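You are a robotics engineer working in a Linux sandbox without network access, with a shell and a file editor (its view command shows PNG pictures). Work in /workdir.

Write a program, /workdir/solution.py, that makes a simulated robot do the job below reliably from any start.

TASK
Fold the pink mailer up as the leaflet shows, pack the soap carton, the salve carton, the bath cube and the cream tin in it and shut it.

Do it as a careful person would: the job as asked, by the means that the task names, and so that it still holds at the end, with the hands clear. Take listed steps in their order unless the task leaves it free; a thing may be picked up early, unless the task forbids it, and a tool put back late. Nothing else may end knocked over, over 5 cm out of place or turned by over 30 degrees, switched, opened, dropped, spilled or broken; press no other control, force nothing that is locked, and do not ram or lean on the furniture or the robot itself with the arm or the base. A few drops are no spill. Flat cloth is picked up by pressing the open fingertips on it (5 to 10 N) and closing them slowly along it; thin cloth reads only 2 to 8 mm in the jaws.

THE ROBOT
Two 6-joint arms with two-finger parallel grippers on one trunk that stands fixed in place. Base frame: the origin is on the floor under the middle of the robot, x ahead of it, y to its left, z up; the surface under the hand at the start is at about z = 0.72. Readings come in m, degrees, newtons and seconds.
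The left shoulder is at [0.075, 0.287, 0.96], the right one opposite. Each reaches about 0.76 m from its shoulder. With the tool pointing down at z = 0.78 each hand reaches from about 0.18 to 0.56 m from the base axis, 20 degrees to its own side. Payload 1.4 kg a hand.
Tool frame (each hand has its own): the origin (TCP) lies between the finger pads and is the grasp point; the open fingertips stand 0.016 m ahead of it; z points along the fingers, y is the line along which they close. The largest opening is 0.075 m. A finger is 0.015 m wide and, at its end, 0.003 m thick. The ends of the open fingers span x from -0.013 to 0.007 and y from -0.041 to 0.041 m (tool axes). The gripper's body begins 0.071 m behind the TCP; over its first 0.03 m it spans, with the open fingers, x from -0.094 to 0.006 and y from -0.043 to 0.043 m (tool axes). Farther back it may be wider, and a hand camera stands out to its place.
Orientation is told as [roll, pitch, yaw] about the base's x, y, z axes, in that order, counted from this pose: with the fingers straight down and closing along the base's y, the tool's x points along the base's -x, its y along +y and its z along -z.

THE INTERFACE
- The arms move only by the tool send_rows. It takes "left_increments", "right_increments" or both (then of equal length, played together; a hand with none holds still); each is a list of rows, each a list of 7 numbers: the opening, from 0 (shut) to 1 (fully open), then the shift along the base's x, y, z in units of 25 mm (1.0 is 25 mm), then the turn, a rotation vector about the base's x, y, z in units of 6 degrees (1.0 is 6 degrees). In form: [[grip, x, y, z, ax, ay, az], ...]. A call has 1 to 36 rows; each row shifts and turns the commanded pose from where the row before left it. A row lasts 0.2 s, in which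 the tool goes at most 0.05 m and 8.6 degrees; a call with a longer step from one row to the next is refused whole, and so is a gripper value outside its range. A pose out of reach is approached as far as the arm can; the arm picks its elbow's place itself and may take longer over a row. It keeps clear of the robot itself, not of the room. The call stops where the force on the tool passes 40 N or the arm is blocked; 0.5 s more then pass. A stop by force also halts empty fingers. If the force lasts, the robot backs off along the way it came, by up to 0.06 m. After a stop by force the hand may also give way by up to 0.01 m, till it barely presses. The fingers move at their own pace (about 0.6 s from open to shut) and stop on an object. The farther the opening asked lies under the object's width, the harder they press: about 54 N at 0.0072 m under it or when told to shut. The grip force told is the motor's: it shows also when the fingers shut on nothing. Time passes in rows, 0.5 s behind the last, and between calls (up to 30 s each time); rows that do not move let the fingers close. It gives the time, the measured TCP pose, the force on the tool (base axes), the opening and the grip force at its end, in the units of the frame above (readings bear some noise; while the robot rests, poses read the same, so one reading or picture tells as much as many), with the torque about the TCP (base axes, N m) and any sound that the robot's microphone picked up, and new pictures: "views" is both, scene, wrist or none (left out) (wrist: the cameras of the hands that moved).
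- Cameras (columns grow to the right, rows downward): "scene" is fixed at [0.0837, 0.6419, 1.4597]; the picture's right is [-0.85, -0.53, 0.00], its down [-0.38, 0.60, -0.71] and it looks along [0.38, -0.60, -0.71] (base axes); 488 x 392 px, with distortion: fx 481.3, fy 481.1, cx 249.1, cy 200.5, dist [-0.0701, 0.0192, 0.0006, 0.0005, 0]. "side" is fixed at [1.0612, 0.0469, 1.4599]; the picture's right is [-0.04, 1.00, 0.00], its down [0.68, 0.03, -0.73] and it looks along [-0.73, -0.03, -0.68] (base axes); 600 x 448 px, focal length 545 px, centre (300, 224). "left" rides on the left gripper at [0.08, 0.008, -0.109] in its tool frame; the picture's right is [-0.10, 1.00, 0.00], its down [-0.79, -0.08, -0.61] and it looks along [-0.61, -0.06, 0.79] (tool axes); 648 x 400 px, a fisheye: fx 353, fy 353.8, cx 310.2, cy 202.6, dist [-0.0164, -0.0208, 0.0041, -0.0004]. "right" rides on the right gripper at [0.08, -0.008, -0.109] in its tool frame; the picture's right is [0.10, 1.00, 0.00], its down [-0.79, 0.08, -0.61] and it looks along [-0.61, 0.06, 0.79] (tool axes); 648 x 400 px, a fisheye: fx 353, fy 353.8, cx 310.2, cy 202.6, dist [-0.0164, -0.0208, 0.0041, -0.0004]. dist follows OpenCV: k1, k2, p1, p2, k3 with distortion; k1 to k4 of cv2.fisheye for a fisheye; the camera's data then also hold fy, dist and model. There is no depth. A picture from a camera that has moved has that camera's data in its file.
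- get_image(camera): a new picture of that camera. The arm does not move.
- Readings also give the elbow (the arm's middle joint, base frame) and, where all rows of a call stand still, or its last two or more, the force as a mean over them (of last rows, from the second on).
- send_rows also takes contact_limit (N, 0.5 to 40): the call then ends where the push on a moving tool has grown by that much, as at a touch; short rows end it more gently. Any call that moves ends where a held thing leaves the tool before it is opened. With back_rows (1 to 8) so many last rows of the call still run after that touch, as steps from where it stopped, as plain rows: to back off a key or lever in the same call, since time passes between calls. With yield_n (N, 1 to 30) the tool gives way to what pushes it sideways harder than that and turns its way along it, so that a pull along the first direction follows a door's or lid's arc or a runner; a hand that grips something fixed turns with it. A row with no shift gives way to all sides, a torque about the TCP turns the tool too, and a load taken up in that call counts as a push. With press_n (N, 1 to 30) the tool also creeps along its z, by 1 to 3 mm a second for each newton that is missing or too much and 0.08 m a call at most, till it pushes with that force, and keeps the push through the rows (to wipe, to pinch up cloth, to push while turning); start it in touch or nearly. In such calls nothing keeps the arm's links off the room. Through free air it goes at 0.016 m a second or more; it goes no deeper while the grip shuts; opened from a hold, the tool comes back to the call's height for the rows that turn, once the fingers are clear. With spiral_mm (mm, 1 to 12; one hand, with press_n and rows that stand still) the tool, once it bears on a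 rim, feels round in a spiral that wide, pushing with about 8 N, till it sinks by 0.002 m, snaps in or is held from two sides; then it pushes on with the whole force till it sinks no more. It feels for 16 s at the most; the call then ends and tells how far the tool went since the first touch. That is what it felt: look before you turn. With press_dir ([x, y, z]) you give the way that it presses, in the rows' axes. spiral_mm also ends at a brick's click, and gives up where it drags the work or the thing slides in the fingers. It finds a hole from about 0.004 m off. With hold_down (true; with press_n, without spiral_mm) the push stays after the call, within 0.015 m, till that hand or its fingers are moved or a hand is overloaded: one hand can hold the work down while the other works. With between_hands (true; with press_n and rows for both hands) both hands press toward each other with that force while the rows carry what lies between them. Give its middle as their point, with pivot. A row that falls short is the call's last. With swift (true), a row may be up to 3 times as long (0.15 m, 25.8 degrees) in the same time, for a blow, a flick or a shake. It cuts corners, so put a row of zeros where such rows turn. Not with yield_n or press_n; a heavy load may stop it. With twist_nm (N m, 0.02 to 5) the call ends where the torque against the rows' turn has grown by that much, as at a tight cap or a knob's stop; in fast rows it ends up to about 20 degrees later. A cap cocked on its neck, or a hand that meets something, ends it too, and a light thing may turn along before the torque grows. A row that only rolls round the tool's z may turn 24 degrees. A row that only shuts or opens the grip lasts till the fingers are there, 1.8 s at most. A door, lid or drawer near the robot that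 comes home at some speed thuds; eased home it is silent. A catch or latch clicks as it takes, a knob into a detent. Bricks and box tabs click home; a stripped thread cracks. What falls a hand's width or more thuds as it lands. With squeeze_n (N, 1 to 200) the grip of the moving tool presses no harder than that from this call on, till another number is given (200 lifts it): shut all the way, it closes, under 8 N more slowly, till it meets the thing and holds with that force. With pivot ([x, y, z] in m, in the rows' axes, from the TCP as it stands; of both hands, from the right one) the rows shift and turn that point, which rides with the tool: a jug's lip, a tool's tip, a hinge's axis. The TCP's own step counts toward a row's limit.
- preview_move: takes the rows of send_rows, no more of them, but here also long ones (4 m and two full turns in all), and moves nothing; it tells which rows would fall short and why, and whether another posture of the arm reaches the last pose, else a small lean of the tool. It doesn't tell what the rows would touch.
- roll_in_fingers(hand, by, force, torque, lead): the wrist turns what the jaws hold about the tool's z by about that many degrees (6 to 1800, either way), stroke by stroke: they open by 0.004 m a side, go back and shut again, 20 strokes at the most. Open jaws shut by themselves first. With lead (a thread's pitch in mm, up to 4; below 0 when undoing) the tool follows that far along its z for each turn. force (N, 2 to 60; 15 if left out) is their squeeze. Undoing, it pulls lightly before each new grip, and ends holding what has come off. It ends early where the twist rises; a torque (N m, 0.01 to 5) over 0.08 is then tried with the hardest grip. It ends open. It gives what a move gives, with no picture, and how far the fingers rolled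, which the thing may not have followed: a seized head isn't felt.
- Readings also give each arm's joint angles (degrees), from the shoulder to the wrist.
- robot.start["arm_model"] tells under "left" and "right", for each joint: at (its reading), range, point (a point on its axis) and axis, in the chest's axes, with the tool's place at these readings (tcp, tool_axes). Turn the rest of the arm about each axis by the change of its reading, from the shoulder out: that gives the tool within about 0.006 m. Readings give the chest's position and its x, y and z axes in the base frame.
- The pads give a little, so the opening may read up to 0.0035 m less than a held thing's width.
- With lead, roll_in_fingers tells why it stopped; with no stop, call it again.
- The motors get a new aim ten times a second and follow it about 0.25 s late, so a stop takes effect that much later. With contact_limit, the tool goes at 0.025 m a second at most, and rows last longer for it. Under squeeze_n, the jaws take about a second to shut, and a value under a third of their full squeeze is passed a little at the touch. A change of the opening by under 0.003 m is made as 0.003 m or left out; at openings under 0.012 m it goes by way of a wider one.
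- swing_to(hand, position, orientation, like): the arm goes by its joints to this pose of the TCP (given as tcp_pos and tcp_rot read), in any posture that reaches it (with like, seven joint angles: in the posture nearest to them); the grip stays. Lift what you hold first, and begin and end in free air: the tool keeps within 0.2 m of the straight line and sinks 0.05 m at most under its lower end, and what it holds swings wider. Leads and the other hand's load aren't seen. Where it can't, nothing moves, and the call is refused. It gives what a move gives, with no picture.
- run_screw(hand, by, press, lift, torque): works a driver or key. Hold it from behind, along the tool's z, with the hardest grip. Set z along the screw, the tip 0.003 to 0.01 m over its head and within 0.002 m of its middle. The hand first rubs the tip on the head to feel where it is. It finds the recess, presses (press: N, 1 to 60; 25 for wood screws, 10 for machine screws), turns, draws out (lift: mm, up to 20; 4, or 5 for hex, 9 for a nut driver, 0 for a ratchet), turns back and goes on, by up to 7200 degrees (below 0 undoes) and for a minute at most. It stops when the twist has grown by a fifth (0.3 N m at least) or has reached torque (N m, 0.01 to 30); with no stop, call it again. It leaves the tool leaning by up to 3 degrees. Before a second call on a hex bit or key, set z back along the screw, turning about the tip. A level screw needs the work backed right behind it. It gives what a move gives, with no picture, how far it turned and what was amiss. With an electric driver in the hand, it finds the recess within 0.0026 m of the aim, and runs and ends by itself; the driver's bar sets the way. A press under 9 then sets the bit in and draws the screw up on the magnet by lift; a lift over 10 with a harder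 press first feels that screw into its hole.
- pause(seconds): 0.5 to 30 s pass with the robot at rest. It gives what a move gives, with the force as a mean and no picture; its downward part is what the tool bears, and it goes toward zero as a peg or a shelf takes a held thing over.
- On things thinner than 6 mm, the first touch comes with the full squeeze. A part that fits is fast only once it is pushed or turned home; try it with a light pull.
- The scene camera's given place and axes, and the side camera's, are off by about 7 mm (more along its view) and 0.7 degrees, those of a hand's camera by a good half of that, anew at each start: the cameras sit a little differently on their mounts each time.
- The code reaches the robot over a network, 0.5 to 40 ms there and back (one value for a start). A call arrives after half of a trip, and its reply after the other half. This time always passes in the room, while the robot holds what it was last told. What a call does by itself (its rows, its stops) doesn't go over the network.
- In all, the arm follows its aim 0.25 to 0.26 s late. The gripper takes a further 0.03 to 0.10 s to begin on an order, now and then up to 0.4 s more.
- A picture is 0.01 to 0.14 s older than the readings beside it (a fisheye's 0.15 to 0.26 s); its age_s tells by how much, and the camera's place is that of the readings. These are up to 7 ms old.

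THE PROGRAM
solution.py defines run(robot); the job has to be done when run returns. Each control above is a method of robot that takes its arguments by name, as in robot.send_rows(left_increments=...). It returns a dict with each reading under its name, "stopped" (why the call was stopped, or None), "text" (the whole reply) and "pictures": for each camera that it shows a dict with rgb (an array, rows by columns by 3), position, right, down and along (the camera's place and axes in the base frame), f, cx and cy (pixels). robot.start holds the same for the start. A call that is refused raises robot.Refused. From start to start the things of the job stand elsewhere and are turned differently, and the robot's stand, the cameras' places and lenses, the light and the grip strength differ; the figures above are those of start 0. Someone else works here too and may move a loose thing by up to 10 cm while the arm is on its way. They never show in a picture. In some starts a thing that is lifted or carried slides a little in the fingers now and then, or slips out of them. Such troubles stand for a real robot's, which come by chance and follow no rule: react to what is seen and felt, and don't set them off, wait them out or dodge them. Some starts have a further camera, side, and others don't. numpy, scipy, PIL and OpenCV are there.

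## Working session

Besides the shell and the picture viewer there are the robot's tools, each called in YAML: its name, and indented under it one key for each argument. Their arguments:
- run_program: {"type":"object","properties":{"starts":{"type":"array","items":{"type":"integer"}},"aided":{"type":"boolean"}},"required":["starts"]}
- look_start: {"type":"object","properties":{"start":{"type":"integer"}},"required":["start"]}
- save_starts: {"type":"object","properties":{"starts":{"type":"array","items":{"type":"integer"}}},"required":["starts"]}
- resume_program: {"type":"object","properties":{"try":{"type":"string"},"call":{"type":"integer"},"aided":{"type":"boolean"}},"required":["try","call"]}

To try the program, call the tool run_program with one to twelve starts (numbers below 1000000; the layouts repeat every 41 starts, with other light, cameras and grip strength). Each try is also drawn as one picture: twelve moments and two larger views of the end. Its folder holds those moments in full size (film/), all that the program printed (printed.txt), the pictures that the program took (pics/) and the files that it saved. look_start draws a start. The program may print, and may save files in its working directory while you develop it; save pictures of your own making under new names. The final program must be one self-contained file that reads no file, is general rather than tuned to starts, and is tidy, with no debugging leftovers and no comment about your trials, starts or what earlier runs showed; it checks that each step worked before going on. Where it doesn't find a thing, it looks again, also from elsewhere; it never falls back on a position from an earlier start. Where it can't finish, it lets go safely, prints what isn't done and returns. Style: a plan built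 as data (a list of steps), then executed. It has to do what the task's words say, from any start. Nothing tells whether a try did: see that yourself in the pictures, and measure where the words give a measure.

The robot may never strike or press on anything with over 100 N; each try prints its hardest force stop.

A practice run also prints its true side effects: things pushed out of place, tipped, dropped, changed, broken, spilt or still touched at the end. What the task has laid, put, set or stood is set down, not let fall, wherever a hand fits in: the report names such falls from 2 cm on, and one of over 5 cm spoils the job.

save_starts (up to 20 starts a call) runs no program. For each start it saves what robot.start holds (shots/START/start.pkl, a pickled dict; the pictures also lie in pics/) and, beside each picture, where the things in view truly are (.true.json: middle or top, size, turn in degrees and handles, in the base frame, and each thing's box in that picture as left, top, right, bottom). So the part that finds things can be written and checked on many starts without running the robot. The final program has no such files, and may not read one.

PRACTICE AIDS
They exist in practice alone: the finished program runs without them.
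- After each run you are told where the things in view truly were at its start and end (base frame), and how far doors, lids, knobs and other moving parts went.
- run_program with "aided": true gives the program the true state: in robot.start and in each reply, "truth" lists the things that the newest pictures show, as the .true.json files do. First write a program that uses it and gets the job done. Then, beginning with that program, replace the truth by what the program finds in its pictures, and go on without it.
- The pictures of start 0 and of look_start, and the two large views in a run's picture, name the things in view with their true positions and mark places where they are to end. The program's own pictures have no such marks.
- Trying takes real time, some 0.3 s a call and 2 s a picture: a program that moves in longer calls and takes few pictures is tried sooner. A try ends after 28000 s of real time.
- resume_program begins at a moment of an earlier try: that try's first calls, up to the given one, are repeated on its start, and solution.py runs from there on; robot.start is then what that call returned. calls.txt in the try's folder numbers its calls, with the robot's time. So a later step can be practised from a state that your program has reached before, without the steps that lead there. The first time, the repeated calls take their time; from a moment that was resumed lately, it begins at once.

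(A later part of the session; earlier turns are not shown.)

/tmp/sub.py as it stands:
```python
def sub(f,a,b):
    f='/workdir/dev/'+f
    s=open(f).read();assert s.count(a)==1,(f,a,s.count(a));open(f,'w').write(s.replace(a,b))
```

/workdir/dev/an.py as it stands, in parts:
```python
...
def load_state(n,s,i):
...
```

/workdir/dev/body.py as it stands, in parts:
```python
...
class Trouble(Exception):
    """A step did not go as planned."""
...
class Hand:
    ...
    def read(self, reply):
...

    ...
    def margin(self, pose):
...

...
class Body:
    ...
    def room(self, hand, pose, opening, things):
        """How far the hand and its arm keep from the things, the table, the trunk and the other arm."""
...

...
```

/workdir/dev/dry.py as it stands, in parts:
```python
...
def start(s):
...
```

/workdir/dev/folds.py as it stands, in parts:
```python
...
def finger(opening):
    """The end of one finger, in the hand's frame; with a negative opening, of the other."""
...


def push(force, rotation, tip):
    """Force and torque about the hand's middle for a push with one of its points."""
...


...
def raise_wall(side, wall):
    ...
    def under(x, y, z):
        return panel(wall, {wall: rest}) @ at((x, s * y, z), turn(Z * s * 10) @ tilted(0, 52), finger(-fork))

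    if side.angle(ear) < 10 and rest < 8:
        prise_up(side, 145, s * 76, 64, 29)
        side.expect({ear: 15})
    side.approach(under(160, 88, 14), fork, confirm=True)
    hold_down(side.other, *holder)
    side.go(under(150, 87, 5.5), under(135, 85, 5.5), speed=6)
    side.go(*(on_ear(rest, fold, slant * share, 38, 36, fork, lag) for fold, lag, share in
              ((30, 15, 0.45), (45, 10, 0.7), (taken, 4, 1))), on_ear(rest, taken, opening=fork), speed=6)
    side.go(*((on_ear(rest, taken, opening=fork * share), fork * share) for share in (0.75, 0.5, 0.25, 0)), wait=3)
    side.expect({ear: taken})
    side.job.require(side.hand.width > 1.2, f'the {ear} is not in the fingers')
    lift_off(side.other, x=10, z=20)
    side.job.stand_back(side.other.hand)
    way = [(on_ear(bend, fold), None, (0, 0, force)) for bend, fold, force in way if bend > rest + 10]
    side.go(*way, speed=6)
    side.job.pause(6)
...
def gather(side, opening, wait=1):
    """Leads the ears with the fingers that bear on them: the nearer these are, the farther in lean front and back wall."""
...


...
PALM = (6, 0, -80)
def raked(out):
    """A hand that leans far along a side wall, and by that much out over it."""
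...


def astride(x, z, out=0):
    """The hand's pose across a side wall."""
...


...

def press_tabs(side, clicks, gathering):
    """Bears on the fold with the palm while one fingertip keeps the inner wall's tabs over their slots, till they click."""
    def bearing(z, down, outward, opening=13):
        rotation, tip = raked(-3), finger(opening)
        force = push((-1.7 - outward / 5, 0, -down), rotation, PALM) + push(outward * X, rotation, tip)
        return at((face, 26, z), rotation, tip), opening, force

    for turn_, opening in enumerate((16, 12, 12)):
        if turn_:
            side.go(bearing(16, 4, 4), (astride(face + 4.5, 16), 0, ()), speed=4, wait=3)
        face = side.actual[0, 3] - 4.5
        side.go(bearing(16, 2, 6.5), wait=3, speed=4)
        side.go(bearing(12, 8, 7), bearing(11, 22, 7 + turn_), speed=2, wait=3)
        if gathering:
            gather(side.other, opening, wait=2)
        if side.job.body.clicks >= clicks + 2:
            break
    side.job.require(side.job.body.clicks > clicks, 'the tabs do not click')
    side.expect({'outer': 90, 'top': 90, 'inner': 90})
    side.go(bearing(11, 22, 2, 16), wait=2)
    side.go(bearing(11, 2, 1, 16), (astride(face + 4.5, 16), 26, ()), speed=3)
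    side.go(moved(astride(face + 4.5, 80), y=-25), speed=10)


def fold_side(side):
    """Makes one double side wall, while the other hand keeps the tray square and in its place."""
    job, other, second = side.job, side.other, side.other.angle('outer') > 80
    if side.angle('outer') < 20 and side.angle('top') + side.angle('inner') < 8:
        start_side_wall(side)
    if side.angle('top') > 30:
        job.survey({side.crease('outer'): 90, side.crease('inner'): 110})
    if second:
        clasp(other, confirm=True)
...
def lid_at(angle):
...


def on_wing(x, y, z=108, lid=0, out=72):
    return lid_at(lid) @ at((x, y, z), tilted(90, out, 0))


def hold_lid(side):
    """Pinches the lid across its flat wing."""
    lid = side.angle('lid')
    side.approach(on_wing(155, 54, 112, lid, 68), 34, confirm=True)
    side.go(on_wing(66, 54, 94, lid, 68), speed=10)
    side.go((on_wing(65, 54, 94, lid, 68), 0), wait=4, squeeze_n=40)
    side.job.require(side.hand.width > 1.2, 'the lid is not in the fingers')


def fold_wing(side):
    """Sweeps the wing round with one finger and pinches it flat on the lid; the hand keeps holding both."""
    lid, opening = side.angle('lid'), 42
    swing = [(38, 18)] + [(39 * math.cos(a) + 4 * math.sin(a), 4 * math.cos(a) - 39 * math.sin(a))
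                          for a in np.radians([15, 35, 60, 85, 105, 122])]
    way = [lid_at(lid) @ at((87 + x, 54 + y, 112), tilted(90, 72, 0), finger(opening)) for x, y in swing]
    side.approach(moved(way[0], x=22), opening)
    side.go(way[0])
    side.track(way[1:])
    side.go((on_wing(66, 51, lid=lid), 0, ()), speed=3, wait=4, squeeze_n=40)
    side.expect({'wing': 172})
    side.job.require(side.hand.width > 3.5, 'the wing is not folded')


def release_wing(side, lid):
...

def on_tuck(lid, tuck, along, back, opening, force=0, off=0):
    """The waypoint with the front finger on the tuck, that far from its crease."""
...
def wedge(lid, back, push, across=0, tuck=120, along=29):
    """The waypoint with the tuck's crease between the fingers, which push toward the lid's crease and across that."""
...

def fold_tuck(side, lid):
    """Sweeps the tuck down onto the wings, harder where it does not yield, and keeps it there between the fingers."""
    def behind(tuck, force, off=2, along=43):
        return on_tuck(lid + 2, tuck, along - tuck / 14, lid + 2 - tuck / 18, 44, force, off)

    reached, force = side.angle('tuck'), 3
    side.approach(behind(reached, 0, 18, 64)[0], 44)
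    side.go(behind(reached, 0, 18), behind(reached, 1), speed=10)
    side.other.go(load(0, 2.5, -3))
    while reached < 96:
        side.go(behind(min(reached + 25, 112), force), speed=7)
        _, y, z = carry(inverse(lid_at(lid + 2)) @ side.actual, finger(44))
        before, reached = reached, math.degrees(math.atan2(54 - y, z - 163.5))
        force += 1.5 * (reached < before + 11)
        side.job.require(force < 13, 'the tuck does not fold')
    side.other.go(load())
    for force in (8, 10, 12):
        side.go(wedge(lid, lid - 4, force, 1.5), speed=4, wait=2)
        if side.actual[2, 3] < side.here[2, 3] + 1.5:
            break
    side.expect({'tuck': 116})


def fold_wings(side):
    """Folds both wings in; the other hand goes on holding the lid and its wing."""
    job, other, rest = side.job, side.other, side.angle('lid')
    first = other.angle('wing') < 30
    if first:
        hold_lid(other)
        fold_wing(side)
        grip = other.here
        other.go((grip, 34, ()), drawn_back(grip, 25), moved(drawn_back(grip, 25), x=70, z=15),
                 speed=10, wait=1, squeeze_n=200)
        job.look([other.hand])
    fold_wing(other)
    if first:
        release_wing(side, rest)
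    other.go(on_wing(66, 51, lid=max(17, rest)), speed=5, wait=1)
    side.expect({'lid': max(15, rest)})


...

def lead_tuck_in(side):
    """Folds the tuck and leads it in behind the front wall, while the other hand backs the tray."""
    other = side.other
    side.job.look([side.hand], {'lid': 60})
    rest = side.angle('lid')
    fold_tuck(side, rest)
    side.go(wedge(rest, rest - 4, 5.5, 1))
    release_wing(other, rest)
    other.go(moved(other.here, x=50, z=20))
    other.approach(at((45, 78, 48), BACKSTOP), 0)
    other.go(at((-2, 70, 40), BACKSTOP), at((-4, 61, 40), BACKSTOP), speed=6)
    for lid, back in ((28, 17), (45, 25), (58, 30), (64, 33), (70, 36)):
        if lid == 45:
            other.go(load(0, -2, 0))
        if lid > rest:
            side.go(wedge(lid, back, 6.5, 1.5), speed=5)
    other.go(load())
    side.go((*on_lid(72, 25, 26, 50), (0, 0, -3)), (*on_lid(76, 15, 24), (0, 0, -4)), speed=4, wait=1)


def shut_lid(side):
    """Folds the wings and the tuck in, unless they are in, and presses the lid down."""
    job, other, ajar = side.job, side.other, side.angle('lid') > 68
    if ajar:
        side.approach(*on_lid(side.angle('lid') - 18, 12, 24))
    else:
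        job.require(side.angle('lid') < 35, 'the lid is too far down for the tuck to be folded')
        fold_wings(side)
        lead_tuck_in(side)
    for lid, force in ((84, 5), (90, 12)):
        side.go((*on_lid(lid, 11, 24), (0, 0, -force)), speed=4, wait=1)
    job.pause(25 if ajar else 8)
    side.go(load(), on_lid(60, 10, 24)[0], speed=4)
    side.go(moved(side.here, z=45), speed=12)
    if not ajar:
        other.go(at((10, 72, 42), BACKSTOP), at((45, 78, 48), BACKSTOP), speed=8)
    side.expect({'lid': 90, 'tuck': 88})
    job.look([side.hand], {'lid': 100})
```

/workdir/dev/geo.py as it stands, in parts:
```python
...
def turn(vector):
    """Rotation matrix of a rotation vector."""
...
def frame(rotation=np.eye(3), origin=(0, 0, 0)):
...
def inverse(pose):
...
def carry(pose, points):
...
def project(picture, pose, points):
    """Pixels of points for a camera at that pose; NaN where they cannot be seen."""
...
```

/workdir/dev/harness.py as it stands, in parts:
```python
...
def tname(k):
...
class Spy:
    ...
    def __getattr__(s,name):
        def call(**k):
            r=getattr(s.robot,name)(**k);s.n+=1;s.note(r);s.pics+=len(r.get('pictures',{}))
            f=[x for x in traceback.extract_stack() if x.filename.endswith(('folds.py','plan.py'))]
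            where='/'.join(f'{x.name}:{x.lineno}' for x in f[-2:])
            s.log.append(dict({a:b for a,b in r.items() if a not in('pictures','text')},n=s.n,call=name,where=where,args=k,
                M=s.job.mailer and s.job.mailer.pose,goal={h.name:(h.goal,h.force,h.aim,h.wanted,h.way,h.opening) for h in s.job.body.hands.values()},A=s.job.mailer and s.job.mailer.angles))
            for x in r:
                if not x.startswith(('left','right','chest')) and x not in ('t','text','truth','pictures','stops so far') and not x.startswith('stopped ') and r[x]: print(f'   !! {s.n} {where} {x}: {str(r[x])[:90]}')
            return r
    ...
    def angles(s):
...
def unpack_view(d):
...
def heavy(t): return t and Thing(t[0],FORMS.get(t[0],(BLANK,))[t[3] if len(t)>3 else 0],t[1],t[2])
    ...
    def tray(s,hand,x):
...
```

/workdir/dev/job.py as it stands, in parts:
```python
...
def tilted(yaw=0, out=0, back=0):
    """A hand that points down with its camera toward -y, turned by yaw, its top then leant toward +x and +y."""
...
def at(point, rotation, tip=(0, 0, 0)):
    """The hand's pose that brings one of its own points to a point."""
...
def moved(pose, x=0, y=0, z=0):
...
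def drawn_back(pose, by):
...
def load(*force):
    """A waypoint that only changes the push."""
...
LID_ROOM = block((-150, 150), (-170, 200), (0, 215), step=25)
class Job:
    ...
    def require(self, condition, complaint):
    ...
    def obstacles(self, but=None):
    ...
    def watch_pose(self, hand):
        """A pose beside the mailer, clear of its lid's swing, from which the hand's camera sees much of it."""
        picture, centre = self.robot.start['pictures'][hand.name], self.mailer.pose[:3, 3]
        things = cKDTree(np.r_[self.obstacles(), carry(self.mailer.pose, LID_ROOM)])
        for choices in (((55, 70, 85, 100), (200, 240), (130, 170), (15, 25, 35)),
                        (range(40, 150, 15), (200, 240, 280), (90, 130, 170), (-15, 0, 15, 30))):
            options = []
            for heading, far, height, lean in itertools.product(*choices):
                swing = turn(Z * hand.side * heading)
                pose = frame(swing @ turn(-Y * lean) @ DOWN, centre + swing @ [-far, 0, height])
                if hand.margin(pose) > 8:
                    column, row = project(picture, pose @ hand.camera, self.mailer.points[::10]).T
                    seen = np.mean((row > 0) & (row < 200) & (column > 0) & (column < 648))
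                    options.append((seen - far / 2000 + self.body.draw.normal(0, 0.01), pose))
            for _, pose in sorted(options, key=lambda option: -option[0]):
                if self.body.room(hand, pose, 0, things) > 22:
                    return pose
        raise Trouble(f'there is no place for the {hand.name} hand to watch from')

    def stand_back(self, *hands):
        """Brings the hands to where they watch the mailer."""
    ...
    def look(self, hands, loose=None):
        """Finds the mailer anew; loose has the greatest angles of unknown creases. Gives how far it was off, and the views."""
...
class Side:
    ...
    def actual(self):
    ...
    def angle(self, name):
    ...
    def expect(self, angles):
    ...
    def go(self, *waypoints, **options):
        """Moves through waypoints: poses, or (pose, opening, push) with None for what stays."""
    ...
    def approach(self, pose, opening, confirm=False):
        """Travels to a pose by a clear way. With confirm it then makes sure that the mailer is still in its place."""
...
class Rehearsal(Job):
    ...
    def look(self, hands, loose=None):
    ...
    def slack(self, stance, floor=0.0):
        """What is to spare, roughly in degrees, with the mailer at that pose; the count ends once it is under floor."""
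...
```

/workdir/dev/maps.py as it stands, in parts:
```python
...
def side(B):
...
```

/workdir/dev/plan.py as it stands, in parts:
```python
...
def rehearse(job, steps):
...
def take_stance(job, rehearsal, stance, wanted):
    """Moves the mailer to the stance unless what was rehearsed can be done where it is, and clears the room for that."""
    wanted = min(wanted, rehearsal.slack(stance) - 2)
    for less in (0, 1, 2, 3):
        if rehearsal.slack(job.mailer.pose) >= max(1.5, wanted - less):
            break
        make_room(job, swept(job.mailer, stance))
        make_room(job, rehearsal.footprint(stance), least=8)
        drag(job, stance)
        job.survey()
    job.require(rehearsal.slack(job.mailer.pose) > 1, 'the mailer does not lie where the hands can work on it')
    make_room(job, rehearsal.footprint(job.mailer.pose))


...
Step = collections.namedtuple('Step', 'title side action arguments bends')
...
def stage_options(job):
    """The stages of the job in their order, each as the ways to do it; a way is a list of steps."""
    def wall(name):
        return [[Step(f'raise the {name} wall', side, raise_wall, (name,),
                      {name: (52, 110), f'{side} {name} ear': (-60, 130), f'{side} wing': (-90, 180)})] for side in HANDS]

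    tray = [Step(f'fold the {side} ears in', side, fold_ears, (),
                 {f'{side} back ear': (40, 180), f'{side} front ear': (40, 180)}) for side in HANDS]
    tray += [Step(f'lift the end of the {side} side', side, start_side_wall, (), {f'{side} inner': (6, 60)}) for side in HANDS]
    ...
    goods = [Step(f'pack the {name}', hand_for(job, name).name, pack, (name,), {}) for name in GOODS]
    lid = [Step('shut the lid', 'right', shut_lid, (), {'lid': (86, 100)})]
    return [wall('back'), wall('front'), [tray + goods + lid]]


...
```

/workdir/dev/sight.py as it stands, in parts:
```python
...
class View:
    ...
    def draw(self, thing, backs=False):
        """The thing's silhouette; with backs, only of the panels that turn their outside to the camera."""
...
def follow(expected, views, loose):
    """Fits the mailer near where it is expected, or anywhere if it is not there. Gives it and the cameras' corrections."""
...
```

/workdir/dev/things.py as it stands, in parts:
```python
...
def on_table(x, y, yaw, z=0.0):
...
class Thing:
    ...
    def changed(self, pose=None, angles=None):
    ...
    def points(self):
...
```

```bash
cd /workdir/dev; cat > /tmp/e.py <<'E'
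exec(open('/tmp/sub.py').read())
s=open('/workdir/dev/job.py').read()
i=s.index("        things = cKDTree(np.r_[self.obstacles(), carry(self.mailer.pose, LID_ROOM)])");j=s.index("        raise Trouble(f'there is no place for")
s=s[:i]+'''        options = []
        for heading, far, height, lean in itertools.product((55, 70, 85, 100), (200, 240), (130, 170), (15, 25, 35)):
            swing = turn(Z * hand.side * heading)
            pose = frame(swing @ turn(-Y * lean) @ DOWN, centre + swing @ [-far, 0, height])
            if hand.margin(pose) > 8:
                column, row = project(picture, pose @ hand.camera, self.mailer.points[::10]).T
                seen = np.mean((row > 0) & (row < 200) & (column > 0) & (column < 648))
                options.append((seen - far / 2000 + self.body.draw.normal(0, 0.01), pose))
        for free in (LID_ROOM, LID_ROOM[:0]):
            things = cKDTree(np.r_[self.obstacles(), carry(self.mailer.pose, free)])
            for _, pose in sorted(options, key=lambda option: -option[0]):
                if self.body.room(hand, pose, 0, things) > 22:
                    return pose
'''+s[j:]
open('/workdir/dev/job.py','w').write(s)

sub('folds.py','''def on_wing(x, y, z=108, lid=0, out=72):
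    return lid_at(lid) @ at((x, y, z), tilted(90, out, 0))
''','''def on_wing(lid, x, y, z=108, out=72, opening=0):
    """The hand's pose across the lid's edge; the lower the lid is, the nearer to its end, to pass over the side wall."""
    return lid_at(lid) @ at((x, y, z + np.interp(lid, (20, 50), (0, 23))), tilted(90, out, 0), finger(opening))
''')
s=open('/workdir/dev/folds.py').read()
s=s.replace('on_wing(155, 54, 112, lid, 68)','on_wing(lid, 155, 54, 112, 68)').replace('on_wing(66, 54, 94, lid, 68)','on_wing(lid, 66, 54, 94, 68)').replace('on_wing(65, 54, 94, lid, 68)','on_wing(lid, 65, 54, 94, 68)')
s=s.replace("[lid_at(lid) @ at((87 + x, 54 + y, 112), tilted(90, 72, 0), finger(opening)) for x, y in swing]","[on_wing(lid, 87 + x, 54 + y, 112, opening=opening) for x, y in swing]")
import re
s=re.sub(r'on_wing\((\d+), (\d+), lid=(lid|max\(17, rest\))\)',r'on_wing(\3, \1, \2)',s)
i=s.index('def fold_tuck(side, lid):');j=s.index('def fold_wings(side):')
s=s[:i]+'''def fold_tuck(side, lid):
    """Sweeps the tuck down onto the wings, harder where it does not yield. Tells whether it sits between the fingers."""
    def behind(tuck, force, off=2, along=43):
        return on_tuck(lid + 2, tuck, along - tuck / 14, lid + 2 - tuck / 18, opening, force, off)

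    reached, force, opening = side.angle('tuck'), 3, 52
    side.approach(behind(reached - 8, 0, 20, 66)[0], opening)
    side.go(behind(reached - 8, 0, 20), behind(reached, 1), speed=10)
    side.other.go(load(0, 2.5, -3))
    while reached < 96 and force < 13:
        side.go(behind(min(reached + 25, 112), force), speed=7)
        _, y, z = carry(inverse(lid_at(lid + 2)) @ side.actual, finger(opening))
        before, reached = reached, math.degrees(math.atan2(54 - y, z - 163.5))
        force += 1.5 * (reached < before + 11)
    side.other.go(load())
    for force in (8, 10, 12):
        side.go(wedge(lid, lid - 4, force, 1.5), speed=4, wait=2)
        short = (inverse(side.here) @ side.actual)[2, 3]
        if short > -1.5:
            break
    side.go(wedge(lid, lid - 4, 5.5, 1))
    return abs(short) < 7.5


'''+s[j:]
i=s.index('def lead_tuck_in(side):');j=s.index("    release_wing(other, rest)\n")
s=s[:i]+'''def lead_tuck_in(side):
    """Folds the tuck and leads it in behind the front wall, while the other hand backs the tray."""
    job, other = side.job, side.other
    for tries in range(1, 4):
        job.look([side.hand], {'lid': 60, 'tuck': 90} if tries > 1 else {'lid': 60})
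        rest = side.angle('lid')
        if fold_tuck(side, rest):
            break
        side.go((side.here, 60, ()), drawn_back(side.here, 85), speed=8)
        side.approach(on_wing(rest, 190, 54, 112), 42)
        job.require(tries < 3, 'the tuck does not fold')
    side.expect({'tuck': 116})
'''+s[j:]
s=s.replace('''speed=6)
    for lid, back in ((28''','''speed=6)
    side.expect({'lid': 45, 'tuck': 60})
    for lid, back in ((28''')
s=s.replace("        job.require(side.angle('lid') < 35, 'the lid is too far down for the tuck to be folded')\n","")
s=s.replace('''    job.look([side.hand], {'lid': 100})
''','''    job.look([side.hand], {'lid': 100})
    if side.angle('lid') < 68:
        side.expect({'tuck': 50})
        job.look([side.hand], {'lid': 100, 'tuck': 100})
''')
i=s.index('def press_tabs(');j=s.index('def fold_side(')
s=s[:i]+'''def press_tabs(side, clicks, gathering):
    """Bears on the fold with the palm till the tabs click; the fingers, gripping askew, keep them over their slots."""
    def bearing(z, down, opening):
        return astride(middle, z, -7), opening, push(-down * Z, raked(-7), PALM)

    for grip, opening in ((8, 16), (11, 12), (14, 12)):
        middle = side.actual[0, 3] - 2
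        side.go(bearing(17, 3, 17), wait=1, speed=4)
        side.go(bearing(16, 4, 0), wait=5, squeeze_n=grip)
        side.go(bearing(12, 10, 0), bearing(11, 22, 0), speed=2, wait=3)
        if gathering and side.job.body.clicks < clicks + 2:
            gather(side.other, opening, wait=2)
        side.go(bearing(11, 22, 17), wait=3, squeeze_n=200)
        if side.job.body.clicks >= clicks + 2:
            break
        side.go(bearing(17, 2, 17), (astride(middle + 2, 16), 0, ()), speed=4, wait=3)
    side.job.require(side.job.body.clicks > clicks, 'the tabs do not click')
    side.expect({'outer': 90, 'top': 90, 'inner': 90})
    side.go(bearing(11, 2, 18), (astride(middle + 2, 16), 26, ()), speed=3)
    side.go(moved(astride(middle + 2, 80), y=-25), speed=10)


'''+s[j:]
open('/workdir/dev/folds.py','w').write(s)
sub('plan.py',"{'lid': (86, 100)})]","\n                {'lid': (86, 100), 'tuck': (-90, 130), 'left wing': (-90, 130), 'right wing': (-90, 130)})]")
sub('plan.py',"shut_lid, (), \n","shut_lid, (),\n")
sub('plan.py',"        if rehearsal.slack(job.mailer.pose) >= max(1.5, wanted - less):","        if rehearsal.slack(job.mailer.pose) >= max(1.5, wanted - less) or job.mailer.angles['lid'] > 25:")
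E
python3 /tmp/e.py; grep -n "on_wing" folds.py | cut -c1-150; python3 - < /dev/null; cat > /tmp/t.py <<'E'
from an import *
from dry import start
job=start(14);print(job.watch_pose(job.body.left)[:3,3])
for f in sorted(glob.glob('/workdir/runs/122_start30/looks/0*.pkl'))[-6:]:
    d=pickle.load(open(f,'rb'))
    if not d['loose']: continue
    views=[unpack_view(v) for v in d['views']];A={tname(k):t['now'] for k,t in d['truth'].items() if 'now' in t}
    m=follow(heavy(d['before']),views,d['loose'])[0];print(f[-8:],{k:(round(d['before'][2][k]),round(d['after'][2][k]),round(m.angles[k]),A[k]) for k in d['loose']})
job,S=load_state(122,6,12)
for lid,tuck,wing in ((0,0,0),(15,0,100),(37,69,100),(45,60,100),(55,50,100),(62,50,100),(80,88,100)):
    job.mailer=job.mailer.changed(on_table(422,-25,-92),dict(lid=lid,tuck=tuck,**{'left wing':wing,'right wing':wing}))
    R=rehearse(job,[Step('','right',shut_lid,(),{})]);print(lid,[round(R.slack(on_table(*p),-99),1) for p in ((422,-25,-92),(436,-28,-90),(418,-46,-83),(410,-7,-95))])
E
python3 - < /tmp/t.py
```

```text
351:def on_wing(lid, x, y, z=108, out=72, opening=0):
359:    side.approach(on_wing(lid, 155, 54, 112, 68), 34, confirm=True)
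360:    side.go(on_wing(lid, 66, 54, 94, 68), speed=10)
361:    side.go((on_wing(lid, 65, 54, 94, 68), 0), wait=4, squeeze_n=40)
370:    way = [on_wing(lid, 87 + x, 54 + y, 112, opening=opening) for x, y in swing]
374:    side.go((on_wing(lid, 66, 51), 0, ()), speed=3, wait=4, squeeze_n=40)
380:    side.go((on_wing(lid, 72, 44), 28, ()), (on_wing(lid, 88, 42), 36), on_wing(lid, 130, 42),
441:    other.go(on_wing(max(17, rest), 66, 51), speed=5, wait=1)
457:        side.approach(on_wing(rest, 190, 54, 112), 42)
[194.3 350.8 170. ]
0354.pkl {'left outer': (42, 91, 91, 88.0)}
0370.pkl {'left outer': (91, 97, 97, 40.8)}
0394.pkl {'left outer': (97, 23, 23, 25.2)}
0 [np.float64(7.6), np.float64(4.3), np.float64(-8.1), np.float64(-4.0)]
15 [np.float64(7.6), np.float64(4.3), np.float64(16.5), np.float64(-4.0)]
37 [np.float64(11.2), np.float64(11.5), np.float64(16.8), np.float64(-13.6)]
45 [np.float64(11.0), np.float64(11.5), np.float64(4.7), np.float64(-17.7)]
55 [np.float64(5.7), np.float64(5.0), np.float64(-11.5), np.float64(-22.2)]
62 [np.float64(-6.2), np.float64(-6.2), np.float64(-21.9), np.float64(-24.2)]
80 [np.float64(35.4), np.float64(35.4), np.float64(40.3), np.float64(33.1)]
```

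```bash
cd /workdir; ls; ls dev; wc -l dev/*.py; cat solution.py
```

```text
dev
dry.sh
pics
runs
shots
solution.py
start0
__pycache__
an.py
body.py
build.py
cal.pkl
cal0.py
cal1.py
calib.py
cam.py
dry.py
fit0.py
folds.py
geo.py
harness.py
job.py
kin.py
lab.py
ls.py
maps.py
model.py
mont.py
off.py
old
parts.py
plan.py
rig.py
sight.py
things.py
vt.py
    34 dev/an.py
   299 dev/body.py
    17 dev/build.py
    38 dev/cal0.py
    24 dev/cal1.py
    42 dev/calib.py
    31 dev/cam.py
    57 dev/dry.py
    68 dev/fit0.py
   493 dev/folds.py
   113 dev/geo.py
   185 dev/harness.py
   365 dev/job.py
    67 dev/kin.py
   396 dev/lab.py
    11 dev/ls.py
    52 dev/maps.py
   107 dev/model.py
    16 dev/mont.py
    68 dev/off.py
    17 dev/parts.py
   395 dev/plan.py
   108 dev/rig.py
   266 dev/sight.py
   140 dev/things.py
    23 dev/vt.py
  3432 total
import sys; sys.path.insert(0,'/workdir/dev')
from harness import *
def run(robot):
    odd=int(round(robot.start['left_tcp_pos'][0]*1e4))%2
    session(attempts=2,within=dict(press_tabs=36,gather=12,fold_tuck=12,lead_tuck_in=12,shut_lid=12,fold_wings=0),cam='side',drop=('side',) if odd else ())(robot)
```

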